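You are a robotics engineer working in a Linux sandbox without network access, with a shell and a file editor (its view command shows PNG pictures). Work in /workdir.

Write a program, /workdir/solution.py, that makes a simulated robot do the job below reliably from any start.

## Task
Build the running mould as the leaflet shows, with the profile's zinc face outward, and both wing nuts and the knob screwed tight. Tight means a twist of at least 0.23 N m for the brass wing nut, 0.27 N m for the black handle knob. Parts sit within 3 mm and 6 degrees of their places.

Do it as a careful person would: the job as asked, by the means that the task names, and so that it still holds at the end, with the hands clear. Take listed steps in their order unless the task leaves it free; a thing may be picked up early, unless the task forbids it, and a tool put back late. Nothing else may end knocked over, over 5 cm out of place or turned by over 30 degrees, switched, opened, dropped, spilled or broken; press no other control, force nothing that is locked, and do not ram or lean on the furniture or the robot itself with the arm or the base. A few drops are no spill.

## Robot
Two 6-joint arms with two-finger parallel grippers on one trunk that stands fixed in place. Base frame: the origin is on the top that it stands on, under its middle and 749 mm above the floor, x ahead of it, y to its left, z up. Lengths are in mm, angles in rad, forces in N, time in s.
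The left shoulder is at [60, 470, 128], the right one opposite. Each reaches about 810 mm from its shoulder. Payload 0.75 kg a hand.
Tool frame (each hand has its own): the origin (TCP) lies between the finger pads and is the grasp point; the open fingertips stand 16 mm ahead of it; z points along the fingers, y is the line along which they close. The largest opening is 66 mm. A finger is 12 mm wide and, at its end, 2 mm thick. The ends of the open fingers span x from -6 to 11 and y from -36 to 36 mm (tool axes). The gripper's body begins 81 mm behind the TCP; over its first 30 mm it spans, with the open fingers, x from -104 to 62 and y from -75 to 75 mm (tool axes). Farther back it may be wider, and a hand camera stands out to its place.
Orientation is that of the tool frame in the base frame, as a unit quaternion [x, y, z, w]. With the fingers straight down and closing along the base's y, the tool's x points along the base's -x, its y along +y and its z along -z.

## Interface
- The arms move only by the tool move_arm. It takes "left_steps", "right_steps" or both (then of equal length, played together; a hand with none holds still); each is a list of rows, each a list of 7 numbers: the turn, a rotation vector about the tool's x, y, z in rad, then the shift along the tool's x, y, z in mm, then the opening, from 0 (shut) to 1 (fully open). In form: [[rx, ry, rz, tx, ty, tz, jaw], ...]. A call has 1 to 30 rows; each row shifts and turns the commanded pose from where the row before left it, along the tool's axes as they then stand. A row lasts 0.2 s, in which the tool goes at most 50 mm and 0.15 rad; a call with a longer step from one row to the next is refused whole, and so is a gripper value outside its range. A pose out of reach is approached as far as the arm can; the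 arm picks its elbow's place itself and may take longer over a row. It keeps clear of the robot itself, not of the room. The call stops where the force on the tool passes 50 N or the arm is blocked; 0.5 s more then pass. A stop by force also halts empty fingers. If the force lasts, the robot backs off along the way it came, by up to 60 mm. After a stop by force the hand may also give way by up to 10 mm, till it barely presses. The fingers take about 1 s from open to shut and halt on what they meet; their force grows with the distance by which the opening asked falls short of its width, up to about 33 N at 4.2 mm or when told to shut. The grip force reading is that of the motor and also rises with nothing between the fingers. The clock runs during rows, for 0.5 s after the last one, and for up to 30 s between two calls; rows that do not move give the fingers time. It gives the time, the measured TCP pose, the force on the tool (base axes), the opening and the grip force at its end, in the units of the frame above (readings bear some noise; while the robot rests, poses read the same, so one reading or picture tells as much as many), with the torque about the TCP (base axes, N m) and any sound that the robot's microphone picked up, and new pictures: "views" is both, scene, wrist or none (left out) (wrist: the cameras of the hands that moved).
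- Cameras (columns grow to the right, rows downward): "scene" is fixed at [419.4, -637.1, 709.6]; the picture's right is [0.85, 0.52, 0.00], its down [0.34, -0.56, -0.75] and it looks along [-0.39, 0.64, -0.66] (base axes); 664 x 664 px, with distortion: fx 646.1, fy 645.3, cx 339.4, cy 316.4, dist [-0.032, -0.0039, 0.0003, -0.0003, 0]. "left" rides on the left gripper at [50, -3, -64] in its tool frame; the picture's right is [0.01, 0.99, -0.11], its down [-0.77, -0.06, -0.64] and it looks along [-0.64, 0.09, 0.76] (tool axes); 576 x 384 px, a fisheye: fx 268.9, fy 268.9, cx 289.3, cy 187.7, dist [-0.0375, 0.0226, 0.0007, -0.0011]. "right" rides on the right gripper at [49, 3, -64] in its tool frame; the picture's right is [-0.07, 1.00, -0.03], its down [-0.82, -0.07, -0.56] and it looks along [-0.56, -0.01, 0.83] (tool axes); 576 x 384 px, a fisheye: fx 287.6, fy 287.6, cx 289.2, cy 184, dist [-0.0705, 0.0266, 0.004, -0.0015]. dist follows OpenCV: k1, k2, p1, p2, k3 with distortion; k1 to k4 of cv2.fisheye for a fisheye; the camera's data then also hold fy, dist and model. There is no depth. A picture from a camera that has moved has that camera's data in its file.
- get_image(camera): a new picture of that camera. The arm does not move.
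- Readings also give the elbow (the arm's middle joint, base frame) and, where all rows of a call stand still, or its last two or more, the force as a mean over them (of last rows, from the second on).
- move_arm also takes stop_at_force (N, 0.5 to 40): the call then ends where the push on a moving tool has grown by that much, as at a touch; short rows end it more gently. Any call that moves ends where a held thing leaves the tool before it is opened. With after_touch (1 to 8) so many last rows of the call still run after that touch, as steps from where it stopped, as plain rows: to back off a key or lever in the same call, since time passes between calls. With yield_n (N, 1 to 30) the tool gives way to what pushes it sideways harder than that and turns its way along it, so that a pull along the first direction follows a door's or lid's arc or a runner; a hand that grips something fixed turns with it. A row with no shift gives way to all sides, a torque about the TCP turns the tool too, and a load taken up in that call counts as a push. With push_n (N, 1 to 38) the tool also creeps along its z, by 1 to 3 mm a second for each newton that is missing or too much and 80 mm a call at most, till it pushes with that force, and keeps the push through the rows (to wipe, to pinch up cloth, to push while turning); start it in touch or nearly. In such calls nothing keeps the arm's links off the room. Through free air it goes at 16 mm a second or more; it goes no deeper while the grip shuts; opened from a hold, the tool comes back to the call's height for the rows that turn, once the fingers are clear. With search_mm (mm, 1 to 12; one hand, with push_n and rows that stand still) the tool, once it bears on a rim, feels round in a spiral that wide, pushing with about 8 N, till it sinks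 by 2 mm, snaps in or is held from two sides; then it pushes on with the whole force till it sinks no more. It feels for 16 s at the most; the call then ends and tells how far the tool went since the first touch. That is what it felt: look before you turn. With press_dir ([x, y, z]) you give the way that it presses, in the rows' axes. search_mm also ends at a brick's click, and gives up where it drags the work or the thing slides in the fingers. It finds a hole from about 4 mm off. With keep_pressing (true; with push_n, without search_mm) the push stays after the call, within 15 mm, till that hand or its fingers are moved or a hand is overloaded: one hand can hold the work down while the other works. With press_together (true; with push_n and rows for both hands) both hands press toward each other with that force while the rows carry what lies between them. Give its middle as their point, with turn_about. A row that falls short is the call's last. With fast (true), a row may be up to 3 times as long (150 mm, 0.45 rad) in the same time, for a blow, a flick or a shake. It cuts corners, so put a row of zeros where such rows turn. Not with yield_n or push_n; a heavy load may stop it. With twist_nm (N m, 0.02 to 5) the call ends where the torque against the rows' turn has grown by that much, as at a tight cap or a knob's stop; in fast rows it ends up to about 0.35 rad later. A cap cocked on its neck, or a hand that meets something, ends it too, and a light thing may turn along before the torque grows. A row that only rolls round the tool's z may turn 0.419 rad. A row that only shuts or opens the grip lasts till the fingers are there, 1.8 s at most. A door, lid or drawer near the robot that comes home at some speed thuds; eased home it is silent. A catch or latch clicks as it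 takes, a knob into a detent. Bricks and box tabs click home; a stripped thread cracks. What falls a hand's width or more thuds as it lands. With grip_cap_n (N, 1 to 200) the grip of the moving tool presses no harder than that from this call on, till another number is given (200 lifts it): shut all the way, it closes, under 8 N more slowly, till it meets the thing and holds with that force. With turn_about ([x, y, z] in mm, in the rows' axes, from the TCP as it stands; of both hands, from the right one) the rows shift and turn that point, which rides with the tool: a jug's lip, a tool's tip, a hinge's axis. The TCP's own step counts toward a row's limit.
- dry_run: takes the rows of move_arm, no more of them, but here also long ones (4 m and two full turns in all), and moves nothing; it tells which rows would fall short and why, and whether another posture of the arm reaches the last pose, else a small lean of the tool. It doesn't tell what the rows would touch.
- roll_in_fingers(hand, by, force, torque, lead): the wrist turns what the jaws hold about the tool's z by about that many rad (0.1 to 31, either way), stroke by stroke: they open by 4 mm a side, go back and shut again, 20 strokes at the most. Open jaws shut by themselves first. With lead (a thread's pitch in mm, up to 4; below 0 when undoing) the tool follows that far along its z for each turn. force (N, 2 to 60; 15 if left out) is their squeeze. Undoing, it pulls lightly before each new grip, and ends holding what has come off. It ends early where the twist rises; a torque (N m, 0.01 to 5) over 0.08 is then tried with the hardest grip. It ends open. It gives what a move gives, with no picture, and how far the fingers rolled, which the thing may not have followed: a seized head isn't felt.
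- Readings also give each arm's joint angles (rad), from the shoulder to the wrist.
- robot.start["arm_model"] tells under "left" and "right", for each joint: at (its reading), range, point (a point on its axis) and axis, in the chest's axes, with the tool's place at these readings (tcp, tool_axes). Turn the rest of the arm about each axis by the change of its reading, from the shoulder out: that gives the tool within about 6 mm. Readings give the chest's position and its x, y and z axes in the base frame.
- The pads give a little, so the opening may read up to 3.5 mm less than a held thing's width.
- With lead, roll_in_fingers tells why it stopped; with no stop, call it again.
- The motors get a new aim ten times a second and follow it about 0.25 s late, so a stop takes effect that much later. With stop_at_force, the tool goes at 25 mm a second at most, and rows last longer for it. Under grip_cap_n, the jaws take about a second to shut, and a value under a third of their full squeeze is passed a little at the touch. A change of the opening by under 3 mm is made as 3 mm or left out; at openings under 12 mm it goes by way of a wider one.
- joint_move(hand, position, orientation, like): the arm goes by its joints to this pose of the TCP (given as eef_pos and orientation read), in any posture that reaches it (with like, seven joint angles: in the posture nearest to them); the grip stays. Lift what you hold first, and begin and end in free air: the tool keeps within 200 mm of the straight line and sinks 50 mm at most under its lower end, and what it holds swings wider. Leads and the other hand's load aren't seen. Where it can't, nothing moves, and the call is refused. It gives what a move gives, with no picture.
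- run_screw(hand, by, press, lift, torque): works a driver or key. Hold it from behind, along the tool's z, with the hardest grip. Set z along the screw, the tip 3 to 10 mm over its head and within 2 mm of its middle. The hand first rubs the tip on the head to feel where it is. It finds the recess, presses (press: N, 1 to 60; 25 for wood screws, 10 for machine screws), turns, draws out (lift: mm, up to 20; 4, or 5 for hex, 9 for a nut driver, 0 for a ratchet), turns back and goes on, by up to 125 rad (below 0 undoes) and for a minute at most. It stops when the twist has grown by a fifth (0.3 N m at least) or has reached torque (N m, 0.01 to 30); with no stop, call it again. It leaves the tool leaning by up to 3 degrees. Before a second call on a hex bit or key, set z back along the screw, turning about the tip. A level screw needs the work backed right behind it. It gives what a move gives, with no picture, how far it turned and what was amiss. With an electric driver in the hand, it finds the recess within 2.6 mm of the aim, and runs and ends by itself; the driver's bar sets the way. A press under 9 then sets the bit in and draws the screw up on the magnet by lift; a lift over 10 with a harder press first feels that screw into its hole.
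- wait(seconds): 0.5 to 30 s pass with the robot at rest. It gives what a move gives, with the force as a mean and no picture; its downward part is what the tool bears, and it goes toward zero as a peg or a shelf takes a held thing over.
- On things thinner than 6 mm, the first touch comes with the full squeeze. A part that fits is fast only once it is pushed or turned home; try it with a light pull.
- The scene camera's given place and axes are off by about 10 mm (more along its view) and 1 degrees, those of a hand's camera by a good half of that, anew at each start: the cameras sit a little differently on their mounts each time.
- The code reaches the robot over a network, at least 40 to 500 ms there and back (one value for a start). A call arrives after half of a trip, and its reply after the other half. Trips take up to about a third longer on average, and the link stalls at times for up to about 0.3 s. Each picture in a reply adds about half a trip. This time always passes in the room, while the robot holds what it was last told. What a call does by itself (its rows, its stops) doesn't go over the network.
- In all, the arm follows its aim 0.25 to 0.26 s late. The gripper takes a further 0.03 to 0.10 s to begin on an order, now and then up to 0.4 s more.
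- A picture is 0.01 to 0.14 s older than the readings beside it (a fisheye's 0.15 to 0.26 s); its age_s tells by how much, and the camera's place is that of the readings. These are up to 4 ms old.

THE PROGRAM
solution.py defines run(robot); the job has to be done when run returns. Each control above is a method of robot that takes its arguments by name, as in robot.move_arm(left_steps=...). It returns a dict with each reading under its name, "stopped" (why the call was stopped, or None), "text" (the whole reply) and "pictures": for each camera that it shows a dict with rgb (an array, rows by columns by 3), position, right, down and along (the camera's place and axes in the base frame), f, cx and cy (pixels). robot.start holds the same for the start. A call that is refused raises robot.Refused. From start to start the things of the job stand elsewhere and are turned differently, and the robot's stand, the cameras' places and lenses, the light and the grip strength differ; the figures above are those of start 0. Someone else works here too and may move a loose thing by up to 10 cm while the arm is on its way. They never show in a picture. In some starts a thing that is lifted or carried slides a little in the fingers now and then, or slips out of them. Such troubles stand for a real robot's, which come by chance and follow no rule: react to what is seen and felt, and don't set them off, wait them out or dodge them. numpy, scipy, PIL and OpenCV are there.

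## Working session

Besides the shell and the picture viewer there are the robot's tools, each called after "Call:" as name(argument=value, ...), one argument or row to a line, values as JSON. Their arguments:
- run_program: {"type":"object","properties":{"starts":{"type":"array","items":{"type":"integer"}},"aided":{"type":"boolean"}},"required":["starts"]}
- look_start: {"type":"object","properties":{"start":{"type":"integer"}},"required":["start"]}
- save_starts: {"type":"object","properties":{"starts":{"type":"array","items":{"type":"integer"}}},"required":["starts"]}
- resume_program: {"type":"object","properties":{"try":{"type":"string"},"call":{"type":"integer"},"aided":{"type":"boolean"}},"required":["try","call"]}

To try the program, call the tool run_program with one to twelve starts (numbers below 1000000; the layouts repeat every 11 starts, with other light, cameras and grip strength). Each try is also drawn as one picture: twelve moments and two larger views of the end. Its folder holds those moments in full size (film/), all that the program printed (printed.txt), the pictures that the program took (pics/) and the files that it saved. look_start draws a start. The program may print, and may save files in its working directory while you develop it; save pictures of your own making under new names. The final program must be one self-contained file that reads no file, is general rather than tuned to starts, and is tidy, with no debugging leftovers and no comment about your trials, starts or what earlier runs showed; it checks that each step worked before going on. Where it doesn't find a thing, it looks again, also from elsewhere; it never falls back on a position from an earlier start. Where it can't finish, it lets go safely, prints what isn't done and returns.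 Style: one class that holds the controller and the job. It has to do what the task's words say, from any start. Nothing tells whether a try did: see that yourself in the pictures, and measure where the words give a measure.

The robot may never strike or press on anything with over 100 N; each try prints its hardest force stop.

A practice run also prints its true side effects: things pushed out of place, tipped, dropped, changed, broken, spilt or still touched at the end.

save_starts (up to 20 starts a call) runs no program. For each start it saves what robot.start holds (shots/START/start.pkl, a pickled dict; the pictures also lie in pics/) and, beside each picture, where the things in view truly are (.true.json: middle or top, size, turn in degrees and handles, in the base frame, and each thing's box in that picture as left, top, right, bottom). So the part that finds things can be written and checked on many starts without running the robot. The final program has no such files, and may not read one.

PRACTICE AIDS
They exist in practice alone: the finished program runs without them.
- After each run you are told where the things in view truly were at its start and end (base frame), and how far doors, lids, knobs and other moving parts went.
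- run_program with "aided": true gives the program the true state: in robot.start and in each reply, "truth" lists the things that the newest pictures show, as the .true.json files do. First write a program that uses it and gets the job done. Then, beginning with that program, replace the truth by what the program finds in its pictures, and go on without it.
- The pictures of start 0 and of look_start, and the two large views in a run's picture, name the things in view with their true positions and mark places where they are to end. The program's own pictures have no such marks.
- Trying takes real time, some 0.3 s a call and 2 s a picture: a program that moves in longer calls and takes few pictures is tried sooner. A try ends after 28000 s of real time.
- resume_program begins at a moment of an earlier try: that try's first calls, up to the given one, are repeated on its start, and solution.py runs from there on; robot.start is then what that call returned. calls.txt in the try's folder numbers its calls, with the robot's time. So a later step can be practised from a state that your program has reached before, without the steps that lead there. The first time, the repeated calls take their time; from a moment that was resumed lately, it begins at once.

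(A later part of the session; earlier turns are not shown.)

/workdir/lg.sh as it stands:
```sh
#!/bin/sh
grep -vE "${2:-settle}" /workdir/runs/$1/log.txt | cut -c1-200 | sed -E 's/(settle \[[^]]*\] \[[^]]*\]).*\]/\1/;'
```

```bash
cd /workdir && cat src/13_hand.py
```

```text
    # ------------------------------------------------------------ fine motion

    def line(self, arm, shift, pace):
        """Postures that lead straight on from where the tool is, each as far ahead as the joints' friction asks."""
        start, lead = self.tool(arm), -np.sign(shift[2]) * PITCH * arm.lead
        return [inverse(inv(arm.base) @ at(*point) @ start) + lead
                for point in np.linspace(0, shift, 2 + int(norm(shift) / pace))[1:]]

    def rise(self, arm, lift):
        self.play(arm, self.line(arm, lift * UP, 6))

    def withdraw(self, arm):
        """Raises a hand till it and its load are clear of what they were between."""
        ends = ((lift, self.posture(arm, at(z=lift) @ self.tool(arm))) for lift in range(45, 120, 15))
        self.rise(arm, next((lift for lift, q in ends if q is not None and self.clearance(arm, q) > 3), 45))

    def jaws(self, arm, opening):
        arm.opening = min(opening, OPEN)
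        self.play(arm, [arm.q] * 4)

    def settle(self, arm, tool, keys, tolerance):
        """Comes down to a pose afresh until, for all the joints' friction, key points of the tool are in place."""
        goal = inverse(inv(arm.base) @ tool)
        back = inverse(inv(arm.base) @ at(z=12) @ tool) - SLACK
        lead = arm.lead
        for attempt in range(10):
            self.hop(arm, back + lead)
            self.hop(arm, goal + lead)
            miss = goal - self.joints(arm)
            off = carry(self.tool(arm), keys) - carry(tool, keys)
            self.note("settle", off[:, :2].ravel(), differ(self.tool(arm), tool)[2:] * (1, 1e3, 1e3, 1e3), self.push(arm))
            if max(norm(off[:, :2], axis=1).max(), norm(miss) / 0.03) < tolerance * (1 + attempt / 8):
                arm.lead = lead
                return
            if self.push(arm) > 20:
                break
            lead = (lead + miss * max(0.4, 0.8 - attempt / 5)).clip(-0.04, 0.04)
        raise RuntimeError(f"the {arm.name} hand doesn't get to its place")

    def lower(self, arm, height, force):
        """Lowers the tool step by step to a height, or till it pushes with this force; returns how far short it is."""
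        top, idle = self.tool(arm)[2, 3], max(self.push(arm), 3 - 10 * arm.load)
        way, sunk, easy = self.line(arm, (min(height - top, 0) - 15) * UP, 0.5), 0, arm.q
        while (short := self.tool(arm)[2, 3] - height) > 0.7:
            sunk += int(np.clip(2 * short, 3, 10))
            if sunk >= len(way):
                break
            self.hop(arm, way[sunk - 1])
            self.note("lower", self.tool(arm)[:3, 3] - (0, 0, height), np.array(self.reply[arm.name + "_ft_force"]))
            if self.push(arm) < idle + 3:
                easy = arm.q
            elif self.push(arm) > idle + force:
                self.hop(arm, easy)
                break
        return self.tool(arm)[2, 3] - height

    def approach(self, arm, tool):
        """Travels to a little way over a pose."""
        for lift in (25, 15, 5):
            q = self.posture(arm, at(z=lift) @ tool)
            if q is not None and q[2] > 0.55:
                return self.travel(arm, q)
        raise RuntimeError(f"the {arm.name} arm can't reach its work")

    # ------------------------------------------------------------ handling

    def own_view(self, arm):
        """A view whose camera is taken as exact, so that things are placed as this hand will meet them."""
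        view = self.look(arm)
        view.doubt = view.doubt / 100
        return view

    def sight(self, arm, parts):
        if not self.track([self.own_view(arm)], self.resting(parts, give=2)):
            raise RuntimeError(f"the {parts[-1].name} isn't where it should be")

    def company(self, part):
        """A part, after those on which it stands."""
        spots = carry(part.pose, [*part.solid.spots, *self.scale * np.array(part.kind.keys)])
        for hosts in (self.mould, self.named("block") if part.kind.foot else []):
            if any(distance_to(host, spots).min() < 3 for host in hosts):
                return hosts + [part] * (not among(part, hosts))
        return [part]

    def depth(self, part):
        """How far under a part's rim the fingertips hold it."""
        return self.scale * (part.kind.rim - part.kind.holds[0][2]) + part.kind.beyond

    def straddle(self, plan, parts, play=2 * SIDE_GAP):
        """Lowers the open fingers round a part that stands with these parts."""
        arm, part = plan.arm, plan.part
        top = carry(part.pose, part.solid.points)[:, 2].max()
        clear = at(z=min(part.kind.hover + 20 * fallen(part), top - carry(part.pose @ plan.grasp, TIPS * UP)[2] + 8))
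        arm.opening = OPEN
        self.approach(arm, clear @ part.pose @ plan.grasp)
        for tolerance in (1.5, 0.6):
            self.sight(arm, parts)
            self.settle(arm, clear @ part.pose @ plan.grasp, [(0, 0, TIPS)], tolerance)
        self.jaws(arm, self.scale * part.kind.width + play)
        if self.lower(arm, (part.pose @ plan.grasp)[2, 3], 6) > 4:
            raise RuntimeError(f"the fingers don't get round the {part.name}")

    def shut_on(self, arm, part):
        self.jaws(arm, 0)
        self.note("grip", self.gap(arm), self.scale * part.kind.width, self.reply[arm.name + "_grip_force"])
        if not -5 < self.gap(arm) - self.scale * part.kind.width < 2:
            raise RuntimeError(f"the fingers don't hold the {part.name}")

    def begin(self, plan):
        self.errand = plan
        self.park(self.other(plan.arm))

    def take(self, plan):
        """Picks a part up. One that slides down in the fingers is set back and taken deeper."""
        arm, part, parts = plan.arm, plan.part, self.company(plan.part)
        self.begin(plan)
        self.straddle(plan, parts)
        plan.home = part.pose
        for attempt in range(4):
            self.shut_on(arm, part)
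            slid = differ(inv(self.tool(arm)) @ part.pose @ plan.grasp, at()) * (1, 0, 1, 0, 1, 0)
            arm.held, arm.grip, arm.load = part, nudge(at(), slid) @ inv(plan.grasp), part.kind.mass * self.scale**3
            self.withdraw(arm)
            self.check_grip(arm)
            sunk = (self.tool(arm) - part.pose @ plan.grasp)[2, 3]
            self.note("sunk", float(sunk))
            if sunk < 7:
                return
            self.lower(arm, (plan.home @ plan.grasp)[2, 3] + sunk - 4, 5)
            part.pose = at(z=max(0, (self.tool(arm) - plan.home @ plan.grasp)[2, 3] - sunk)) @ plan.home
            self.jaws(arm, self.scale * part.kind.width + 1.5 * SIDE_GAP)
            arm.held, arm.load = None, 0.0
            self.lower(arm, (part.pose @ plan.grasp)[2, 3], 6)
        raise RuntimeError(f"the {part.name} keeps sliding in the fingers")

    def holding(self, arm):
        """Whether a part is still in the hand; it is taken to be where the hand is."""
        if arm.held:
            arm.held.pose = self.tool(arm) @ arm.grip
            if self.gap(arm) < 0.35 * arm.held.kind.width:
                arm.held, arm.load = None, 0.0
        return arm.held is not None

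    def check_grip(self, arm):
        """Finds how the part lies in the fingers. The other hand helps with the plate, which its own sees edge on."""
        part, views = arm.held, []
        if part.name == "plate" and self.holding(arm) and self.post_watcher(arm):
            views.append(self.look(self.other(arm)))
            self.park(self.other(arm))
        views.append(self.own_view(arm))
        if not self.holding(arm):
            raise RuntimeError(f"the {part.name} has slipped out of the fingers")
        trials = [(self.follow(views, self.gripped(arm, 0.02, sunk)) - 0.12 * (sunk > 0), part.pose)
                  for sunk in np.arange(0, self.depth(part), 5)]
        arm.grip = inv(self.tool(arm)) @ max(trials, key=first)[1]
        self.track(views, self.gripped(arm, 0.02))
        arm.grip = inv(self.tool(arm)) @ part.pose

    def let_go(self, arm):
        self.holding(arm)
        self.jaws(arm, self.gap(arm) + 2 * SIDE_GAP + 3)
        arm.held, arm.load = None, 0.0
        self.withdraw(arm)
        self.jaws(arm, OPEN)

    def put_down(self, arm, spot):
        part = arm.held
        self.approach(arm, at(z=12) @ spot @ inv(arm.grip))
        self.check_grip(arm)
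        tool = spot @ inv(arm.grip)
        self.settle(arm, at(z=12 + 4 * part.kind.foot) @ tool, [(0, 0, TIPS)], 1.0)
        self.lower(arm, tool[2, 3] - 4, 6)
        self.let_go(arm)
        self.sight(arm, [part])

    def draw_in(self, plan):
        """Shuts the jaws off a part's middle, so that one finger draws it along the bench."""
        self.begin(plan)
        self.straddle(plan, [plan.part], OPEN)
        self.shut_on(plan.arm, plan.part)
        plan.part.pose = plan.part.pose @ at(y=plan.grasp[1, 3])
        self.let_go(plan.arm)

    def drag(self, plan):
        """Slides a part along the bench with the fingertips on its back."""
        arm, part = plan.arm, plan.part
        self.begin(plan)
        self.straddle(plan, [part], OPEN)
        way = self.line(arm, (plan.seat - part.pose)[:3, 3] * (1, 1, 0), 5)
        self.play(arm, [arm.q] * (30 - len(way)) + way, push_n=7, press_dir=(-self.tool(arm)[2, :3]).tolist())
        self.note("dragged", self.tool(arm)[:3, 3], np.array(self.reply[arm.name + "_ft_force"]))
        part.pose = self.tool(arm) @ inv(plan.grasp)
        self.hop(arm, self.joints(arm))
        self.let_go(arm)
        self.sight(arm, [part])

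    def post_watcher(self, arm):
        """Brings the other hand to where its camera best shows how the held part stands to the mould.

        The knob is watched from across its swing, for its round outline tells little of that from elsewhere."""
        arm.held.pose = self.tool(arm) @ arm.grip
        watcher, poses = self.other(arm), [part.pose for part in self.parts]
        if watcher.opening < OPEN:
            self.jaws(watcher, OPEN)
        points = carry(arm.held.pose, self.scale * np.array(arm.held.kind.keys))
        keys = Record(points=points.repeat(3, 0), rates=np.tile(np.diag([1, 1, 0.5]), (len(points), 1)))
        arm.field = open_field(arm.lens, arm.mount, self.gap(arm))

        def uncertainty(q):
            held, mould = self.gripped(arm), self.resting(self.mould, give=2)
            views = [self.imagine(arm, self.joints(arm)), self.imagine(watcher, q)]
            covariance = fit(views, [held, mould], self.parts, (2,))[0]
            place(self.parts, poses)
            rates = np.hstack([body_rates(keys, held.pivot), -body_rates(keys, mould.pivot)])
            along = unit((views[1].T - held.pivot)[:2, 3]) @ unit(held.pivot[:2, 0]) * (arm.held.name == "knob")
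            return np.trace(rates @ covariance @ rates.T) * (1 + 4 * along**2)

        postures = self.vantages(watcher, points.mean(0), (110, 200), (0.2, 0.9), 24)
        return self.visit(watcher, sorted(postures, key=uncertainty))

    def members(self):
        """The mould's parts, each as a body to fit about its seat."""
        return list(map(mounted, self.mould, [self.mould[0].pose] + [self.seat(step) for step in STEPS]))

    def measure(self, views, body):
        """Finds the mould, and a part in the hand or newly on the mould; returns whether the views show both."""
        bodies = [body, self.resting(self.mould, give=2)]
        if not all(self.track(views, body) for body in bodies):
            return False
        fit(views, bodies, self.parts, (3, 2))
        fit(views, bodies[:1] + self.members(), self.parts, (2, 2))
        return True

    def turn_to(self, step, pose):
        """Of the turns that leave a step's part as it was, the one that brings its seat nearest to a pose."""
        return min(KINDS[step.kind].alike, key=lambda turn: abs(wrap(yaw_of(self.seat(step)) + turn - yaw_of(pose))))

    def offsets(self, step, part):
        """How far a part's key points are from their places in the mould."""
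        keys = self.scale * np.array(part.kind.keys)
        return carry(inv(self.seat(step)) @ part.pose @ at(yaw=-self.turn_to(step, part.pose)), keys) - keys

    def insert(self, step, plan):
        """Lowers the held part onto its seat, and looks at each entry whether it has gone in."""
        arm, part, entries = plan.arm, plan.part, self.scale * np.array(step.entries)
        keys, aim = self.scale * np.array(part.kind.keys), np.array([0, step.aside])
        turn = self.turn_to(step, plan.seat)

        def tool(lift):
            return self.seat(step) @ at(*aim, lift, turn) @ inv(arm.grip)

        def offsets():
            views = [self.own_view(arm), self.look(self.other(arm))]
            if not (self.holding(arm) and self.measure(views, self.gripped(arm))):
                raise RuntimeError(f"the {step.name} doesn't show over the mould")
            arm.grip = inv(self.tool(arm)) @ part.pose
            self.note("off", self.offsets(step, part), differ(part.pose, self.seat(step) @ at(yaw=turn))[3:] * 1e3)
            return self.offsets(step, part)

        def sinks(lift, under):
            self.lower(arm, tool(lift)[2, 3], 8)
            return offsets()[:, 2].max() < under

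        self.approach(arm, tool(entries[0] + 8))
        self.settle(arm, tool(entries[0] + 12), carry(arm.grip, keys), 1.5)
        for attempt in range(6):
            if attempt % 2 == 0:
                self.post_watcher(arm)
            for _ in range(5):
                if norm(offsets()[:, :2] - aim, axis=1).max() < 0.6:
                    break
                self.settle(arm, tool(entries[0] + 6), carry(arm.grip, keys), 0.45)
            entered = all(sinks(entry - 8, entry - 2.5) for entry in entries)
            if entered and (step.twist or sinks(step.release or -2, step.release + 8)):
                return
            off = self.offsets(step, part)
            aim = aim - 0.3 * (off[:, :2].mean(0) - (0, step.aside)).clip(-1.5, 1.5)
            self.rise(arm, entries[0] + 12 - off[:, 2].min())
        raise RuntimeError(f"the {step.name} doesn't go in")

    def drop_to_rest(self, step, part, views):
        """Finds a part between where it was let go and its seat; returns whether the views show it."""
        seat = self.seat(step) @ at(yaw=self.turn_to(step, part.pose))
        trials, off = [], differ(part.pose, seat)
        for share in np.linspace(0, 1, 2 + int(abs(off[2]) / 8)):
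            part.pose = nudge(seat, share * off)
            trials.append((self.follow(views, mounted(part, part.pose, 2)) - 0.1 * share, part.pose))
        part.pose = max(trials, key=first)[1]
        return self.measure(views, mounted(part, part.pose, 2))

    def in_place(self, step, part, loose=True):
        """Whether a part is on its seat or, if it is yet to be screwed down, on its stud."""
        off, height = self.offsets(step, part), self.scale * step.entries[0] - 1 if loose and step.twist else 2.7
        return norm(off[:, :2], axis=1).max() < 6 and abs(off[:, 2]).max() < height

    def confirm(self, arm, step, part, loose=True):
        """Whether a part that a hand has just left sits right, seen from where the hands are or from all round."""
        def sits(views):
            return self.drop_to_rest(step, part, views) and self.in_place(step, part, loose)

        return sits([self.own_view(arm), self.look(self.other(arm))]) or sits(self.close_up(part))

    def press(self, plan):
        """Pushes a part that has stuck on its way down with the shut fingertips."""
        arm, tool = plan.arm, at(z=self.depth(plan.part) + 12) @ plan.part.pose @ plan.grasp
        self.park(self.other(arm))
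        self.approach(arm, tool)
        self.jaws(arm, 0)
        self.settle(arm, tool, [(0, 0, TIPS)], 1.0)
        self.lower(arm, tool[2, 3] - 50, 14)
        self.let_go(arm)

    # ------------------------------------------------------------ screwing

    def tighten(self, arm, part, turn, idle, twist):
        """Turns on with the hardest grip, a little at a time; returns whether the part bore well over this twist."""
        self.jaws(arm, 0)
        width, borne, peak = self.scale * part.kind.width, [0], 0
        losing = np.clip(self.gap(arm), width - 4, width - 1) - 1
        for angle in arm.q[5] + np.r_[0.012:0.05:0.012, 0.08:turn:0.03]:
            if peak > twist + 0.2 or borne[-1] > 3 * twist or self.gap(arm) < losing:
                break
            self.roll(arm, angle, 0.05)
            borne.append(self.twist(arm) - idle)
            peak = max(peak, np.mean(borne[-2:]))
        self.note("tight", self.gap(arm), float(idle), np.array(borne) * 10, self.tool(self.other(arm))[:3, 3])
        if peak < twist + 0.13 and self.gap(arm) < width - 6:
            raise RuntimeError(f"the {part.name} has left the fingers")
        return peak >= twist + 0.13

    def run_down(self, arm, part, start, twist):
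        """Turns a part stroke by stroke, each from the same posture, till it is tight; returns whether it is."""
        self.jaws(arm, OPEN - 10)
        self.roll(arm, arm.q[5] + 0.1, 0.05)
        idle, stops, end = [self.twist(arm)], 0, start[5] + part.kind.stroke
        while len(idle) < 40 and stops < 6:
            self.jaws(arm, self.scale * part.kind.width + part.kind.fork)
            if self.roll(arm, end, 0.12, twist_nm=0.2):
                self.note("stroke", self.tool(arm)[:3, 3] - (arm.base @ forward(start))[:3, 3], self.gap(arm), self.twist(arm), np.array(self.reply[arm.name + "_ft_force"]), self.tool(self.other(arm))[:3, 3], self.reply["t"])
                idle.append(self.twist(arm))
            elif self.tighten(arm, part, min(0.75, end + 0.2 - arm.q[5]), np.median(idle), twist):
                return True
            else:
                stops += 1
            self.jaws(arm, OPEN - 10)
            self.roll(arm, start[5], 0.39)
            arm.q = arm.q + 0.5 * (start - self.joints(arm)) * (1 - ROLL)
        return False

    def engage(self, step, part):
        """Has one hand hold the mould and sets the other round a part; returns that arm and its strokes' start."""
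        plan = self.plan_screwing(step, part)
        if plan is None:
            raise RuntimeError(f"the hands have no room to screw the {step.name}")
        arm, start = plan.arm, self.seat(step) @ plan.start
        self.note("screwing", arm.name, plan.cost, carry(inv(self.mould[0].pose), (plan.hold.part.pose @ plan.hold.grasp)[:3, 3]), np.degrees(np.arccos(-plan.hold.grasp[2, 2])))
        ahead = (yaw_of(start) - yaw_of(part.pose)) % np.pi * (part.name == "nut")
        fork = Record(arm=arm, part=part, grasp=inv(part.pose) @ start @ at(yaw=ahead))
        self.park(arm)
        self.straddle(plan.hold, self.mould + [part])
        self.shut_on(plan.hold.arm, plan.hold.part)
        self.straddle(fork, self.mould + [part])
        self.hop(arm, self.joints(arm))
        return arm, inverse(inv(arm.base) @ self.seat(step) @ plan.start)

    def disengage(self, arm, step, part, lag):
        """Takes both hands off the mould; the turned part trails its hand by the lag."""
        part.pose = at(*self.seat(step)[:3, 3], yaw_of(self.tool(arm)) + lag)
        self.jaws(arm, OPEN - 20)
        self.let_go(arm)
        self.let_go(self.other(arm))

    def screw(self, step, part):
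        arm, start = self.engage(step, part)
        tight = self.run_down(arm, part, start, step.twist)
        self.disengage(arm, step, part, 0.5)
        part.pose = at(z=6) @ part.pose
        if not (self.confirm(arm, step, part, loose=False) and tight):
            raise RuntimeError(f"the {step.name} isn't screwed tight")

    def ease(self, step, part):
        """Undoes a tight part by about half a turn."""
        arm, start = self.engage(step, part)
        for angle in (arm.q[5], start[5] + part.kind.stroke):
            self.jaws(arm, OPEN - 10)
            self.roll(arm, angle, 0.39)
            self.jaws(arm, 0)
            self.roll(arm, start[5], 0.12, twist_nm=1)
        self.disengage(arm, step, part, -0.5)

    def skew(self, nut):
        """How far the low brace's outer hole stands to the side of where a square mould has it."""
        slipper, stock, _, _, brace, _ = self.mould
        views = self.overlook(middle(stock), (200, 260))
        if not self.track(views, self.resting(self.mould + [nut], give=2)):
            raise RuntimeError("the mould isn't where it should be")
        fit(views, self.members(), self.parts)
        fit(views, self.members(), self.parts, (2, 2))
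        self.note("skew", carry(inv(slipper.pose) @ brace.pose, self.scale * np.array(brace.kind.keys))[:, :2], carry(inv(slipper.pose) @ stock.pose, (165 * self.scale, 0, 0)))
        return max(carry(inv(slipper.pose) @ brace.pose, self.scale * np.array(brace.kind.keys)), key=first)[1]

    def square_up(self, nut):
        """Swings the stock square to the slipper, by shutting the jaws on its stud just past where that belongs."""
        slipper, stock = self.mould[:2]
        for attempt in range(3):
            skew = self.skew(nut)
            if abs(skew) < 0.8 or not (plan := self.plan_touch(stock, STOCK_STUD, [stock.pose])):
                return
            plan.grasp = inv(stock.pose) @ slipper.pose @ at(y=-1.5 * np.sign(skew)) @ plan.grasp
            self.park(self.other(plan.arm))
            self.straddle(plan, self.mould + [nut], SIDE_GAP)
            self.jaws(plan.arm, 0)
            self.note("stud", self.gap(plan.arm), carry(inv(slipper.pose), self.tool(plan.arm)[:3, 3]))
            self.let_go(plan.arm)

    def lock_square(self, step, nut):
        """Screws the first nut tight, which fixes the stock's angle; it is eased again while that is out of square."""
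        for attempt in range(4):
            self.square_up(nut)
            self.screw(step, nut)
            if attempt == 3 or abs(self.skew(nut)) < 1.4 + 0.15 * attempt:
                return
            self.ease(step, nut)
```

```bash
cd /workdir && ./lg.sh 044_start68 'settle|lower' | head -60; ls runs/044_start68 | head -40; cat dev/r5.py dev/r6.py; cat dev/h.py dev/t4.py
```

```text
  1018 TRUE slipper [305.0, -27.0, 58.0] yaw 160.00 tilt 0
  1018 TRUE stock [222.0, 13.0, 58.0] yaw 158.00 tilt 0
  1018 TRUE plate [198.0, 28.0, 55.0] yaw 158.00 tilt 0
  1018 TRUE pin [305.0, -27.0, 62.0] yaw -159.00 tilt 0
  1018 TRUE brace [245.0, 33.0, 89.0] yaw -166.00 tilt 0
  1018 TRUE brace [223.0, -31.0, 101.0] yaw -57.00 tilt 0
  1018 TRUE nut [53.0, -82.0, 7.0] yaw -100.00 tilt 0
  1018 TRUE nut [-21.0, -224.0, 7.0] yaw -59.00 tilt 0
  1018 TRUE knob [9.0, -292.0, 25.0] yaw -83.00 tilt 0
  1018 TRUE block [138.0, -135.0, 10.0] yaw -94.00 tilt 0
  1018 follow nut 1 0.08 [2.6 -4.2 0.0 0.0 0.0 -5.9]
  1018 follow nut 1 0.10 [6.7 1.7 -0.0 0.0 0.0 -2.1]
  1018 follow nut 1 0.02 [0.7 0.1 -0.1 -0.0 0.0 -1.5]
  1018 follow nut 1 0.26 [29.3 11.4 0.1 0.0 0.0 55.8]
  1018 follow nut 1 0.02 [0.7 0.1 -0.1 -0.0 0.0 -1.6]
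  1018 MISHAP the nut isn't where it should be
  1018 == checkpoint mishap t 1451.40 cpu 2
  1029 TRUE leaflet [487.0, -20.0, 125.0] yaw -99.00 tilt 0
  1043 follow slipper 4 0.38 [2.9 -0.4 -0.6 0.0 -0.0 -0.0]
  1043 follow slipper 4 0.38 [-0.4 -0.1 -0.5 0.0 -0.0 -1.1]
  1043 follow slipper 4 0.13 [0.2 -0.5 -0.3 -0.0 -0.1 -0.9]
  1043 follow slipper 4 0.05 [0.7 -0.2 -0.0 -0.0 0.0 -0.0]
  1043 follow slipper 4 0.02 [-1.0 0.2 0.1 0.0 -0.0 0.4]
  1043 follow slipper 4 0.12 [0.4 0.3 0.0 -0.0 -0.0 -0.7]
  1043 follow slipper 4 0.03 [-0.6 -1.2 -0.5 0.0 0.0 -0.6]
  1043 follow slipper 4 0.04 [0.2 -0.1 -0.1 0.0 -0.0 0.0]
  1043 follow slipper 4 0.04 [-0.3 0.4 0.4 -0.0 -0.0 -0.1]
  1043 follow slipper 4 0.10 [0.0 0.8 -0.3 0.0 -0.0 -0.4]
  1043 follow slipper 4 -0.01 [-0.1 0.2 -0.0 -0.0 -0.1 -0.4]
  1043 follow slipper 4 0.01 [-0.3 -0.1 -0.1 0.0 0.1 0.0]
  1043 follow slipper 4 0.05 [0.3 1.1 0.4 0.0 -0.0 0.1]
  1043 find slipper False [302.9 -29.3 -2.2 158.9]
  1131 find slipper False [303.4 -29.9 -2.2 158.4]
  1131 MISHAP the slipper is nowhere to be seen
  1131 == checkpoint mishap t 1664.00 cpu 54
  1155 follow slipper 4 0.34 [0.4 -0.3 -0.3 0.1 -0.0 0.5]
  1155 follow slipper 4 0.34 [0.6 -0.2 -0.4 0.1 0.0 -0.9]
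  1155 follow slipper 4 0.16 [-0.7 -0.0 0.1 -0.0 -0.0 -0.7]
  1155 follow slipper 4 0.05 [-1.0 -0.7 0.2 0.0 0.0 -0.4]
  1155 follow slipper 4 -0.00 [0.6 1.4 -0.0 0.0 -0.0 -0.1]
  1155 follow slipper 4 -0.02 [0.3 0.9 -0.0 -0.0 0.0 0.5]
  1155 follow slipper 4 0.01 [0.4 0.0 -0.2 0.0 -0.0 0.1]
  1155 follow slipper 4 0.04 [-0.0 1.9 -0.6 0.0 0.0 0.7]
  1155 follow slipper 4 0.02 [-0.7 -0.1 -0.2 -0.0 0.0 -0.4]
  1155 follow slipper 4 0.14 [-0.2 0.2 0.0 -0.1 -0.1 -0.7]
  1155 follow slipper 4 0.02 [0.1 -1.0 -0.0 -0.0 0.1 -0.7]
  1155 follow slipper 4 0.07 [-0.4 -0.6 0.1 0.0 0.0 -0.4]
  1155 follow slipper 4 -0.02 [0.4 1.6 -0.1 -0.0 0.0 -0.4]
  1155 find slipper False [303.0 -29.5 -2.1 159.1]
  1243 find slipper False [303.3 -29.9 -2.2 158.4]
  1243 MISHAP the slipper is nowhere to be seen
  1243 == checkpoint mishap t 1893.40 cpu 107
  1267 follow slipper 4 0.39 [0.2 -0.5 -0.4 0.0 0.0 0.4]
  1267 follow slipper 4 0.39 [0.4 -0.7 -0.4 0.0 0.0 -1.1]
  1267 follow slipper 4 0.14 [-0.6 0.1 -0.0 -0.0 -0.0 -0.9]
  1267 follow slipper 4 0.06 [0.0 -0.0 0.2 -0.0 0.1 -0.0]
  1267 follow slipper 4 0.04 [-0.5 0.2 0.2 0.0 -0.0 0.2]
  1267 follow slipper 4 0.01 [-0.0 -1.2 0.1 -0.0 -0.0 -0.2]
  1267 follow slipper 4 0.05 [0.2 0.2 0.0 0.0 -0.0 0.1]
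  1267 follow slipper 4 0.05 [0.8 -0.2 -0.2 -0.0 -0.0 0.8]
calls.txt
ck_1018.pkl
ck_1131.pkl
ck_1243.pkl
ck_1355.pkl
ck_1467.pkl
ck_1578.pkl
ck_1692.pkl
ck_1805.pkl
err.txt
film
film.png
log.txt
pics
printed.txt
solution.py
v_1018_nut.pkl
v_1043_slipper.pkl
v_1155_slipper.pkl
v_1267_slipper.pkl
v_1379_slipper.pkl
v_1490_slipper.pkl
v_1603_slipper.pkl
v_1716_slipper.pkl
def run(robot):
    m=restore(robot,'/workdir/runs/RUN/ck_CALL.pkl');m.errand=None
    try: m.build()
    except Exception:
        import traceback;t=traceback.format_exc();print(t.splitlines()[-1]);open('err.txt','a').write(t)
def run(robot):
    opts={1487.2:'041_start76/ck_976',1430.1:'041_start68/ck_1008',2038.4:'041_start75/ck_1162'}
    m=restore(robot,'/workdir/runs/%s.pkl'%opts[min(opts,key=lambda t:abs(t-robot.start['t']))]);m.errand=None
    try: m.build()
    except Exception:
        import traceback;t=traceback.format_exc();print(t.splitlines()[-1]);open('err.txt','a').write(t)
import glob,pickle,time,os,sys
exec(compile(''.join(open(f).read() for f in sorted(glob.glob('/workdir/src/*.py'))),'/workdir/dev/all.py','exec'))
open('/workdir/dev/all.py','w').write(''.join(open(f).read() for f in sorted(glob.glob('/workdir/src/*.py'))))
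from common import tile
from lay import things
from PIL import Image
def raw(f):
    d,V=pickle.load(open(f,'rb'));m=MouldBuilder.__new__(MouldBuilder);m.__dict__=d;d.setdefault('walls',WALLS);return m,V
def load(s): return raw(f'/workdir/dev/cal{s}.pkl')
def truth(s):
    out=[]
    for t in things(s):
        k=[k for k in list(SHAPES)+['leaflet'] if t['name'].endswith(k)][0];out.append((k,at(*t['centre'][:2],t['foot_top_z'][0],np.radians(t['yaw'])),t['size']))
    sc=[z[0]/268 for k,p,z in out if k=='stock'][0]
    return [(k,p@at(-92.5*sc,7*sc) if k=='stock' else p) for k,p,z in out],sc
exec(open('/workdir/dev/dbg.py').read())
MouldBuilder.note=lambda m,*a:None
def snap(run,n):
    f=sorted(glob.glob(f'/workdir/runs/{run}/v_{n}_*.pkl'),key=os.path.getmtime)[0];m,V=raw(f)
    for v in V: prepare(v)
    for p in m.parts: p.kind=KINDS[p.name];p.solid=resized(SHAPES[p.name],m.scale)
    return m,V,f.split('_')[-1][:-4]
from h import *
def crop(v,P,parts,show,r=45,k=4):
    im=draw(v,parts,k,show);c=(pixels_of(v,np.array([P],float))[0]*k).astype(int);im=np.pad(im,((400,400),(400,400),(0,0)));c=(c+400).clip(r*k,np.array(im.shape[1::-1])-r*k)
    return im[c[1]-r*k:c[1]+r*k,c[0]-r*k:c[0]+r*k]
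if __name__=='__main__':
    ims=[]
    for n in (1283,1420,1424):
        m,V,_=snap('041_start76',n);kn=m.named('knob')[0];kn.pose=at(176.5,-349,m.bench)
        for v in V: ims.append(crop(v,middle(kn),m.parts,[kn],*((40,4) if n<1400 else (80,2))))
    tile(ims,4,'a.png')
```

```bash
cd /workdir && cat src/12_plan.py
```

```text
    # ------------------------------------------------------------ choosing grips and places

    def sized(self, pose):
        return rigid(pose[:3, :3], self.scale * pose[:3, 3])

    def seat(self, step):
        """Where a step's part belongs, as the slipper and the stock now stand."""
        hosts = self.mould + self.site[len(self.mould):]
        a, b = (carry(hosts[host].pose @ self.sized(step.seat), (self.scale * x, 0, 0))
                for host, x in zip(step.hosts, (-HOLES, HOLES)))
        return at(*(a + b) / 2, np.arctan2(b[1] - a[1], b[0] - a[0]))

    def grasps(self, part, touch=None):
        """Tool poses in the part's frame, each with a mark against it."""
        touch = touch or part.kind
        tilts = np.radians(touch.tilts)
        for (rank, hold), spin, slant, tilt in product(enumerate(touch.holds), touch.spins, touch.slants, tilts):
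            pinch = self.scale * np.array(hold) + 5.5 * abs(np.sin(tilt)) * round(np.cos(tilt)) * UP
            grasp = rigid(rot(2, spin + slant) @ DOWN @ rot(1, tilt), pinch) @ at(-PADS[0, 3], 0, touch.beyond - TIPS)
            if np.all(distance_to(part, carry(part.pose @ grasp, PALM_BALLS[:, :3])) > PALM_BALLS[:, 3] + 3):
                yield grasp, 0.15 * ((rank + 1) // 2) + 1.5 * abs(tilt) + 2 * abs(slant)

    def awkwardness(self, arm, tool, part, lift, turns=(0,)):
        """How hard it is to bring a hand straight down to a pose at a part, and turn it there: from 0 to infinity."""
        low, high = self.posture(arm, at(z=5) @ tool), self.posture(arm, at(z=lift) @ tool)
        if low is None or high is None or stride(low - high) > 250 + 2 * lift:
            return np.inf
        turned = [low + turn * ROLL for turn in turns]
        if not (self.allowed(arm, turned[0]) and self.allowed(arm, turned[-1])):
            return np.inf
        gap = self.scale * part.kind.width + 2 * SIDE_GAP
        balls = np.vstack([self.balls(arm, q, gap)[:-4] for q in turned + [(low + high) / 2, high]])
        room = self.room(balls, [part], MAST_BALLS + (0, 0, 0, 12))
        if room < 0 or np.any(balls[:, 2] - 1.4 * balls[:, 3] < self.bench) or self.meets_base(arm, low):
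            return np.inf
        mishaps = sum(norm(differ(tool, pose) / np.repeat([130, 0.15], 3)) < 1 for pose in arm.mishaps)
        return 5 * max(0, 0.9 - high[2])**2 + max(0, abs(low[5]) - 2.6) + 3 * np.exp(-room / 1.5) + 0.5 * mishaps

    def meets_base(self, arm, q):
        """Whether the robot would hold the hand off the arm's own base in this posture, or just beyond it."""
        tool, key = forward(q), (arm.name, *q.round(2))
        near = norm(tool[:2, 3]) < 215 or (-280 < tool[0, 3] < 0 and abs(tool[1, 3]) < 175)
        if near and key not in self.held_off:
            beyond = inverse(at(*-8 * unit(tool[:2, 3]), -10) @ tool)
            way = [self.command(arm, q) for q in np.linspace(arm.q, beyond, 12)]
            self.held_off[key] = "last pose" in self.robot.dry_run(**{arm.name + "_steps": self.rows(arm, way)})["text"]
        return self.held_off.get(key, False)

    def plan(self, part, seats, lift=0, arms=None):
        """The best way to take a part where it stands and lower it onto one of the seats, or None."""
        best, known = Record(cost=99), {}

        def rate(arm, tool, lift):
            key = (arm.name, lift, *tool.round(2).ravel())
            if key not in known:
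                known[key] = self.awkwardness(arm, tool, part, lift)
            return known[key]

        for (grasp, mark), arm in product(sorted(self.grasps(part), key=lambda pair: pair[1]), arms or self.arms):
            wrist = carry(grasp, (0, 0, -HAND)) + lift * UP
            for seat in seats if mark < best.cost - 0.1 else ():
                if norm(carry(seat, wrist) - arm.base[:3, 3]) < REACH:
                    cost = mark + rate(arm, part.pose @ grasp, 60)
                    cost += rate(arm, seat @ grasp, lift + 25) if cost < best.cost - 0.1 else np.inf
                    if cost < best.cost:
                        best = Record(cost=cost, part=part, touch=part.kind, arm=arm, grasp=grasp, seat=seat)
        return best if best.cost < 99 else None

    def plan_step(self, step, part, arms=None):
        seats = [self.seat(step) @ at(z=step.release, yaw=turn) for turn in part.kind.alike]
        return self.plan(part, seats, self.scale * step.entries[0] - step.release, arms)

    def plan_screwing(self, step, part):
        """Which hand turns a part on its stud, from which posture, and how the other holds the mould; or None."""
        stud, best, stroke = self.seat(step), Record(cost=99), np.linspace(0, part.kind.stroke + 0.3, 13)
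        handles = [(self.mould[0], SLIPPER_ENDS, 0)] * (part.name == "nut")
        handles += [(brace, brace.kind, len(handles)) for brace in self.mould if brace.name == "brace"]
        holds = sorted(((fault + mark / 4 + 2 * np.exp(-norm((handle.pose @ grasp - stud)[:2, 3]) / 60), handle, grasp)
                        for handle, touch, fault in handles for grasp, mark in self.grasps(handle, touch)), key=first)
        height = TIPS + self.scale * part.kind.holds[0][2] + (3.5 if part.name == "nut" else -part.kind.beyond)
        for arm in self.arms:
            helper, turns = self.other(arm), []
            for yaw in ANY_TURN:
                tool = stud @ rigid(rot(2, yaw) @ DOWN, (0, 0, height))
                if (cost := self.awkwardness(arm, tool, part, 40, stroke)) < best.cost:
                    q = inverse(inv(arm.base) @ tool)
                    swept = np.vstack([self.balls(arm, q + turn * ROLL, OPEN) for turn in stroke])
                    turns.append((cost + 3 * np.exp((12 - apart(swept, MAST_BALLS)) / 6), tool, swept))
            for mark, handle, grasp in holds if turns else ():
                if mark + min(turn[0] for turn in turns) < best.cost - 0.1:
                    mark += self.awkwardness(helper, handle.pose @ grasp, handle, handle.kind.hover + 7)
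                    for cost, tool, swept in turns if mark < best.cost else ():
                        q = inverse(inv(helper.base) @ handle.pose @ grasp)
                        room = apart(self.balls(helper, q, handle.kind.width), swept)
                        if room > 15 and (cost := cost + mark + 2 * np.exp(-room / 12)) < best.cost:
                            hold = Record(arm=helper, part=handle, grasp=grasp)
                            best = Record(cost=cost, arm=arm, start=inv(stud) @ tool, hold=hold)
        return best if best.cost < 99 else None

    def on_bench(self, points):
        """How far points lie within the part of the bench that was seen."""
        return -(points[..., :2] @ self.bench_edges[:, :2].T + self.bench_edges[:, 2]).max(-1)

    def stake_out(self, pose):
        self.site = [new_part(name, self.scale, pose) for name in ("slipper", "stock")]
        self.site += [new_part("brace", self.scale, pose @ self.sized(brace_seat(side, 0))) for side in (-1, 1)]

    def in_the_way(self, part):
        """Whether a loose part stands on the site, or so near that the mould would keep the hand from it."""
        if part.name not in ("stock", "brace", "nut", "knob") or among(part, self.mould):
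            return False
        site = self.site[:{"stock": 1, "brace": 2}.get(part.name, 4)]
        return any(distance_to(thing, carry(part.pose, part.solid.spots)).min() < 10
                   or distance_to(thing, middle(part)[None]) < 48 for thing in site)

    def free_spots(self, part, fits, rest=at(), edge=15):
        """The roomiest poses for a part on the bench, clear of the site, at which it passes a test."""
        home, spots, fitting = part.pose, [], []
        shoulder = self.nearest(middle(part)).base[:2, 3]
        for x, y, yaw in RANDOM.uniform((-120, -340, 0), (340, 340, 2 * np.pi), (700, 3)):
            part.pose, far = at(x, y, self.bench, yaw) @ self.sized(rest), norm((x, y) - shoulder)
            balls = cloud(part.solid, part.pose)
            within = far < 680 and self.on_bench(balls).min() > edge and abs(balls[:, 1]).max() < 355
            if within and not self.in_the_way(part):
                spots.append((min(45, self.room(balls, [part])) - max(0, far - 560) / 8, part.pose))
        for room, part.pose in sorted(spots, key=first, reverse=True):
            if room > 5 and len(fitting) < 12 and fits():
                fitting.append(part.pose)
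        part.pose = home
        return fitting

    def plan_aside(self, part, step=None):
        """A plan that sets a part down clear of the site, and where it can be taken to a step's seat; or None."""
        spots = self.free_spots(part, lambda: not step or price(self.plan_step(step, part)) < 2.5)
        return self.plan(part, spots) or self.plan_touch(part, NUT_WINGS, spots * (part.name == "nut"))

    def plan_righting(self, knob):
        """A plan that stands a fallen knob up, or else lays it on its side where that can be done; or None."""
        def spun(spots):
            return [spot @ at(yaw=turn) for spot, turn in product(spots, ANY_TURN)]

        def fits():
            tipped, knob.pose = knob.pose, at_rest(knob, self.bench, self.scale)
            plan, knob.pose = self.plan(knob, spun([at(*middle(knob)[:2], self.bench)])), tipped
            return price(plan) < 1.5

        spots = self.free_spots(knob, fits, KNOB_TIPPED, 60)
        return self.plan(knob, spun(at(*spot[:2, 3], self.bench) for spot in spots)) or self.plan(knob, spun(spots))

    def plan_touch(self, part, touch, spots):
        """A plan that moves a part to the first possible spot, touching it elsewhere than at its holds; or None."""
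        part.kind = touch
        plan = next(filter(None, (self.plan(part, [spot]) for spot in spots)), None)
        part.kind = KINDS[part.name]
        return plan

    def plan_drag(self, part, step):
        """A plan that slides a brace away from an arm's base, to where it can be picked up; or None."""
        home, spots = part.pose, []
        away = unit((middle(part) - self.nearest(middle(part)).base[:3, 3]) * (1, 1, 0))
        for length, turn in product((70, 100, 130), (0, 0.5, -0.5, 1, -1, 1.5, -1.5)):
            way = [at(*share * length * rot(2, turn) @ away) @ home for share in (0.25, 0.5, 0.75, 1)]
            balls, part.pose = np.vstack([cloud(part.solid, pose) for pose in way]), way[-1]
            free = self.room(balls, [part]) > 5 and self.on_bench(middle(part)) > 50
            if free and (onward := self.plan_step(step, part)):
                spots.append((onward.cost + length / 500, part.pose))
        part.pose = home
        return self.plan_touch(part, BRACE_BACK, [spot for _, spot in sorted(spots, key=first)])

    def rehearsal(self, site):
        """The costs, one by one, of building the mould with the slipper at this pose."""
        slipper, hands = self.named("slipper")[0], {part.name: self.nearest(middle(part)) for part in self.parts}
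        for part in filter(self.in_the_way, self.parts):
            yield 1 + (part.name != "nut") + price(self.plan(part, [part.pose])) / 2
            part.pose = AWAY
        if site is not slipper.pose:
            yield 1.5 + price(self.plan(slipper, [site]))
        slipper.pose, self.mould = site, [slipper]
        for step in STEPS:
            plan = cheapest(self.plan_step(step, part) for part in self.named(step.kind))
            if plan is None:
                part = min(self.named(step.kind), key=lambda part: part.pose[2, 3])
                if part.pose is not AWAY:
                    yield 1 if part.name == "brace" or not part.kind.foot and self.plan(part, [part.pose]) else np.inf
                part.pose = self.seat(step)
                plan = self.plan_step(step, part, [hands[part.name]])
            if plan is None:
                yield 4
                plan = self.plan_step(step, part)
            yield price(plan)
            plan.part.pose = plan.seat
            self.mould.append(plan.part)
            if step.twist:
                yield price(self.plan_screwing(step, plan.part))

    def rehearse(self, site, limit):
        """What it would cost to build the mould at a site, reckoned no further than the limit."""
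        poses, total = [part.pose for part in self.parts], 0
        self.stake_out(site)
        for cost in self.rehearsal(site):
            if (total := total + cost) >= limit:
                break
        place(self.parts, poses)
        self.mould = []
        return total

    def choose_site(self):
        """A pose for the slipper at which the mould has room and every part can be brought to it."""
        slipper = self.named("slipper")[0]
        sites = np.array([at(x, y, self.bench, yaw) for x, y, yaw in product(
            range(-40, 341, 15), range(-180, 181, 15), np.radians(range(0, 360, 10)))])

        def spread_out(points):
            return self.scale * np.array(points) @ sites[:, :3, :3].transpose(0, 2, 1) + sites[:, None, :3, 3]

        def strain(points, name, reach):
            shoulder = self.nearest(middle(self.named(name)[0])).base[:3, 3]
            return ((norm((spread_out(points) - shoulder)[..., :2], axis=2) - reach).clip(0) / 50)**2

        cost = (strain([(0, 0, 0), (70, -12, 0)], "pin", 500).sum(1)
                + strain([(82, 44, 0), (82, -44, 0)], "brace", 520).clip(0, 1.2).sum(1)
                + strain([(0, STUD_Y, 0), (0, -STUD_Y, 0), (STUD_X, 0, 0)], "knob", 480).clip(0, 1.2).sum(1))
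        studs = spread_out([(0, STUD_Y, 0), (0, -STUD_Y, 0), (STUD_X, 0, 0), (70, 0, 0)])
        keep = (cost < 7) & (self.on_bench(studs).min(1) > 0) & (norm(studs[..., :2], axis=2).min(1) > 85)
        sites, cost = sites[keep], cost[keep]
        border = spread_out([(x, y, 10) for x in (-20, 20) for y in range(-110, 111, 20)]
                            + [(x, y, 10) for x in range(-42, 229, 18) for y in (9, -9 - 14 * (x > 0))])
        room = np.minimum(norm(border[..., :2], axis=2) - 63, self.on_bench(border)).min(1)
        for thing in self.fixtures + self.named("block"):
            room = np.minimum(room, distance_to(thing, border.reshape(-1, 3)).reshape(border.shape[:2]).min(1))
        tight = np.where(room > 6, 2 * np.exp(-room / 10), np.inf)
        for part in self.named("nut") + self.named("brace") + self.named("knob"):
            cost += norm((border - middle(part))[..., :2], axis=2).min(1) < 48
        order = np.argsort(cost + tight + RANDOM.uniform(0, 0.7, len(cost)))
        trials, best = [(tight[k], sites[k]) for k in order[:300] if tight[k] < np.inf], (np.inf, None)
        self.stake_out(slipper.pose)
        stock = cloud(self.site[1].solid, slipper.pose)
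        if min(self.room(stock, [part for part in self.parts if part.name != "block"]), *self.on_bench(stock)) > 20:
            trials.insert(0, (0, slipper.pose))
        for rank, (mark, site) in enumerate(trials):
            if rank < 100 or best[0] > 8:
                best = min(best, (mark + self.rehearse(site, best[0] - mark + 0.01), site), key=first)
        if best[1] is None:
            raise RuntimeError("there is no room to build the mould")
        self.stake_out(best[1])
        return best[1]
```

```bash
cd /workdir && grep -h "follow slipper 4" runs/041_*/log.txt | awk '{print $5}' | sort -n | tr '\n' ' '; echo; grep -h "follow slipper 4" runs/041_start68/log.txt; cat src/03_edges.py | sed -n 1,175p
```

```text
0.69 0.70 0.75 0.75 0.76 0.77 0.78 0.78 0.78 0.80 0.80 0.81 0.82 0.82 0.82 0.82 0.83 0.83 0.84 0.84 0.84 0.85 0.86 0.86 0.86 0.86 0.86 0.86 0.86 0.87 0.87 0.87 0.87 0.87 0.88 0.89 0.90 0.90 0.90 0.90 0.91 0.91 0.91 0.92 0.92 0.92 0.93 0.93 0.94 0.94 0.95 0.95 0.96 0.98 0.98 0.99 1.01 1.02 1.03 1.04 
  625 follow slipper 4 0.96 [-0.3 0.7 -0.3 -0.0 0.0 0.1]
  761 follow slipper 4 0.90 [-0.5 -0.6 -0.8 0.1 0.0 -0.0]
  873 follow slipper 4 0.75 [0.3 0.0 0.1 0.0 0.1 0.1]
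  1008 follow slipper 4 0.82 [0.3 -0.9 -0.4 0.0 0.1 0.1]
# ---------------------------------------------------------------- edges in pictures


def fingers(tool, gap):
    return [Record(solid=solid, pose=tool @ at(y=side * gap / 2)) for side, solid in FINGERS.items()]


def open_field(lens, mount, gap):
    """Mask of the pixels that show neither the dark rim of the lens nor the hand's own fingers."""
    mask = np.ones(lens["rgb"].shape[:2], np.uint8)
    rows, columns = np.indices(mask.shape)
    radius = np.hypot(columns - lens["cx"], rows - lens["cy"]).astype(int)
    lit = np.bincount(radius.ravel(), blur(lens["rgb"], 1).max(2).ravel() > 16) / np.bincount(radius.ravel()).clip(1)
    mask[radius > np.flatnonzero(lit > 0.3).max(initial=0) - 4] = 0
    mix = np.linspace(0, 1, 9)[:, None, None, None]
    for finger in fingers(inv(mount), gap):
        for piece in finger.solid.pieces:
            points = carry(finger.pose, (mix * piece[:, None] + (1 - mix) * piece).reshape(-1, 3))
            points = points[points[:, 2] > 0.25 * norm(points, axis=1)]
            cv2.fillConvexPoly(mask, cv2.convexHull(project(lens, points).round().astype(np.int32)), 0)
    return cv2.erode(mask, np.ones((7, 7)), borderValue=0)


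def slopes(image):
    return [cv2.Scharr(image, -1, 1 - k, k) / 32 for k in (0, 1)]


def doubled(x, y):
    """A direction with its angle doubled, so that opposite directions count alike."""
    return np.stack([x * x - y * y, 2 * x * y], -1)


def tone(view):
    return blur(view.lens["rgb"].astype(np.float32), 0.8)


def prepare(view):
    """Adds to a view its colour slopes, the slope that mere grain gives, and a map of the edges' directions."""
    view.mask = open_field(view.lens, view.arm.mount, view.gap)
    gain = 10000 * cv2.dilate(view.mask, np.ones((3, 3))).astype(np.float32) / (blur(tone(view).mean(2), 8) + 20)
    slope = np.array(slopes(tone(view))) * gain[..., None]
    energy = (slope**2).sum((0, 3))
    view.slope, view.grain = slope.astype(np.int16), 1.5 * np.median(energy[view.mask > 0])**0.5 + 40
    view.edges = doubled(*slope).sum(2) / (blur(energy, 1.5) + view.grain**2)[..., None]


def outline(view, part, screens):
    """The part's edge points that a view shows past the screens: places, pixels and normals in the picture."""
    solid, eye = part.solid, view.T[:3, 3]
    facing = (solid.normals * (carry(inv(part.pose), eye) - solid.points)[:, None]).sum(2) > 0
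    index = np.flatnonzero(np.where(solid.rounded, facing[:, 0] != facing[:, 1], facing.any(1)))
    points = carry(part.pose, solid.points[index])
    pixels = pixels_of(view, points)
    along = pixels_of(view, points + 0.1 * solid.tangents[index] @ part.pose[:3, :3].T) - pixels
    depth = norm(points - eye, axis=1)
    length = 10 * norm(along, axis=1) * depth / view.lens["f"]
    seen = (sample(view.mask, pixels[None])[0] > 0) & (length > 0.25)
    ahead = unit(points[seen] - eye) @ (view.balls[:, :3] - eye).T
    inside = norm(view.balls[:, :3] - eye, axis=1)**2 - ahead**2 < view.balls[:, 3]**2
    seen[seen] = ~(inside & (ahead > 0) & (ahead < depth[seen, None])).any(1)
    for screen in [part] + [thing for thing in screens + view.screens if thing is not part]:
        back, margin = inv(screen.pose), -0.05 if screen is part else 0.3
        seen[seen] = ~blocked(screen.solid, carry(back, points[seen]), carry(back, eye), margin)
        if not seen.any():
            break
    points, pixels, across = points[seen], pixels[seen], unit(along[seen])[:, ::-1] * (1, -1)
    rates = np.stack([10 * ((pixels_of(view, points + 0.1 * axis) - pixels) * across).sum(1) for axis in np.eye(3)], 1)
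    return Record(view=view, index=index[seen], points=points, pixels=pixels, across=across, rates=rates,
                  length=length[seen].clip(0, 1))


def outlines(views, parts, screens):
    found = [outline(view, part, screens) for view in views for part in parts]
    return [edges for edges in found if len(edges.points) > 2]


def nearest_edges(edges, reach):
    """Offset (pixels) of the likeliest edge within reach of each point, and how distinct it is (0 to 1)."""
    view, across = edges.view, edges.across
    if view.slope is None:
        return np.zeros(len(across)), np.full(len(across), 0.7)
    offsets = np.arange(-np.ceil(reach) - 0.5, np.ceil(reach) + 0.6, 0.5)
    spots = edges.pixels[:, None] + offsets[:, None] * across[:, None]
    along = (across[:, ::-1] * (1, -1))[:, None]
    profile = norm(sum(sample(view.slope[k], spots + shift * along) * across[:, k, None, None]
                       for shift in (-1.5, 0, 1.5) for k in (0, 1)), axis=2) / 3
    left, top, right = profile[:, :-2], profile[:, 1:-1], profile[:, 2:]
    distinct = top**2 / (top**2 + view.grain**2) * ((top > left) & (top >= right))
    best = (distinct * top**0.3 * np.exp(-(offsets[1:-1] / reach)**2)).argmax(1)
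    left, top, right, distinct = (a[np.arange(len(best)), best] for a in (left, top, right, distinct))
    peak = 0.25 * (right - left) / np.maximum(2 * top - left - right, 1e-9)
    return offsets[best + 1] + peak.clip(-0.25, 0.25), distinct


def body_rates(edges, pivot):
    """Pixels by which each edge point moves along its normal as its part shifts and turns in a frame."""
    rates = edges.rates @ pivot[:3, :3]
    return np.hstack([rates, np.cross(carry(inv(pivot), edges.points), rates)])


def moved(pivot, step):
    return pivot @ nudge(np.eye(4), step) @ inv(pivot)


def mounted(part, seat, play=1.0):
    """A part of the mould, as a body to fit within its play about a seat."""
    pivot = at(*seat[:3, 3], yaw_of(part.pose))
    return Record(parts=[part], pivot=pivot, step=differ(inv(pivot) @ part.pose, at()), loose=np.full(6, 0.7),
                  spread=play * np.array([0.6, 0.6, 0.4, 0.004, 0.004, 0.1 if part.name == "nut" else 0.007]))


def agreement(found, pivot, moves, smear):
    """For each move of the outlines: how well the edges agree that fix them along the pivot's x, y and z (to 1)."""
    total, weight = np.zeros((len(moves), 3)), np.full(3, 1e-9)
    for edges in found:
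        points = edges.points.astype(np.float32) @ moves[:, :3, :3].transpose(0, 2, 1) + moves[:, None, :3, 3]
        field = blur(edges.view.edges, smear) if smear else edges.view.edges
        response = (sample(field, pixels_of(edges.view, points)) * doubled(*edges.across.T)).sum(2)
        share = (edges.rates @ pivot[:3, :3])**2 * edges.length[:, None]
        total, weight = total + response @ share, weight + share.sum(0)
    return total / weight


def support(views, parts, screens):
    """How well the pictures bear out the parts' poses: about 0 if they aren't there, and up to 1 if they are."""
    found = outlines(views, parts, screens)
    agree = agreement(found, parts[0].pose, np.eye(4, dtype=np.float32)[None], 0)[0]
    return (agree.min() + agree.mean()) / 2 * min(1, sum(len(edges.points) for edges in found) / 25)


def hunt(views, body, screens, smears=(3, 1.5, 1)):
    """Moves a body, within its spread, to where a random search finds its edges best borne out."""
    found = outlines(views, body.parts, screens)
    best, scatter = np.zeros(6), np.diag(body.spread)
    for smear in smears:
        steps = np.vstack([best, best + RANDOM.normal(size=(200, 6)) @ scatter])
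        moves = np.array([moved(body.pivot, step) for step in steps], np.float32)
        merit = agreement(found, body.pivot, moves, smear).mean(1) - 0.002 * ((steps / body.spread)**2).sum(1)
        elite = steps[np.argsort(-merit)[:12]]
        best, scatter = elite[0], 0.6 * np.linalg.cholesky(np.cov(elite.T) + 0.02 * scatter.T @ scatter).T
    body.step = best
    for part in body.parts:
        part.pose = moved(body.pivot, best) @ part.pose


def fit(views, bodies, screens, reaches=(4, 3, 2, 2), resize=False):
    """Fits the bodies' edges to the views. Returns the covariance of their steps, and the factor on their size."""
    spread = np.r_[np.ravel([body.spread for body in bodies]), np.ravel([view.doubt for view in views]),
                   0.03 if resize else 1e-9]
    total = np.r_[np.ravel([body.step for body in bodies]), np.zeros(6 * len(views) + 1)]
    views = [Record(**vars(view), slots=6 * (len(bodies) + k) + np.arange(6)) for k, view in enumerate(views)]
    for reach in reaches:
        system = np.column_stack([np.diag(spread**-2), -total * spread**-2])
        for b, body in enumerate(bodies):
            for edges in outlines(views, body.parts, screens):
                miss, distinct = nearest_edges(edges, reach)
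                weight = np.sqrt(distinct * edges.length / (1 + (3 * miss / reach)**2)) / 1.2
                rates = np.column_stack([body_rates(edges, body.pivot), -body_rates(edges, edges.view.T),
                                         (edges.rates * (edges.points - body.parts[0].pose[:3, 3])).sum(1)])
                columns = np.r_[6 * b:6 * b + 6, edges.view.slots, len(total) - 1]
                add_rows(system, columns, rates * weight[:, None], miss * weight)
        step = np.linalg.solve(system[:, :-1], system[:, -1])
        total += step
        for view in views:
            view.T = moved(view.T, step[view.slots]) @ view.T
        for b, body in enumerate(bodies):
            body.step = total[6 * b:6 * b + 6]
            for part in body.parts:
                part.pose = moved(body.pivot, step[6 * b:6 * b + 6]) @ part.pose
                part.solid = resized(part.solid, 1 + step[-1]) if resize else part.solid
    return inv(system[:, :-1])[:6 * len(bodies), :6 * len(bodies)], 1 + total[-1]


def edge_plan(views, grid):
    """The directions of the edges that the views agree on at a level grid's height."""
```

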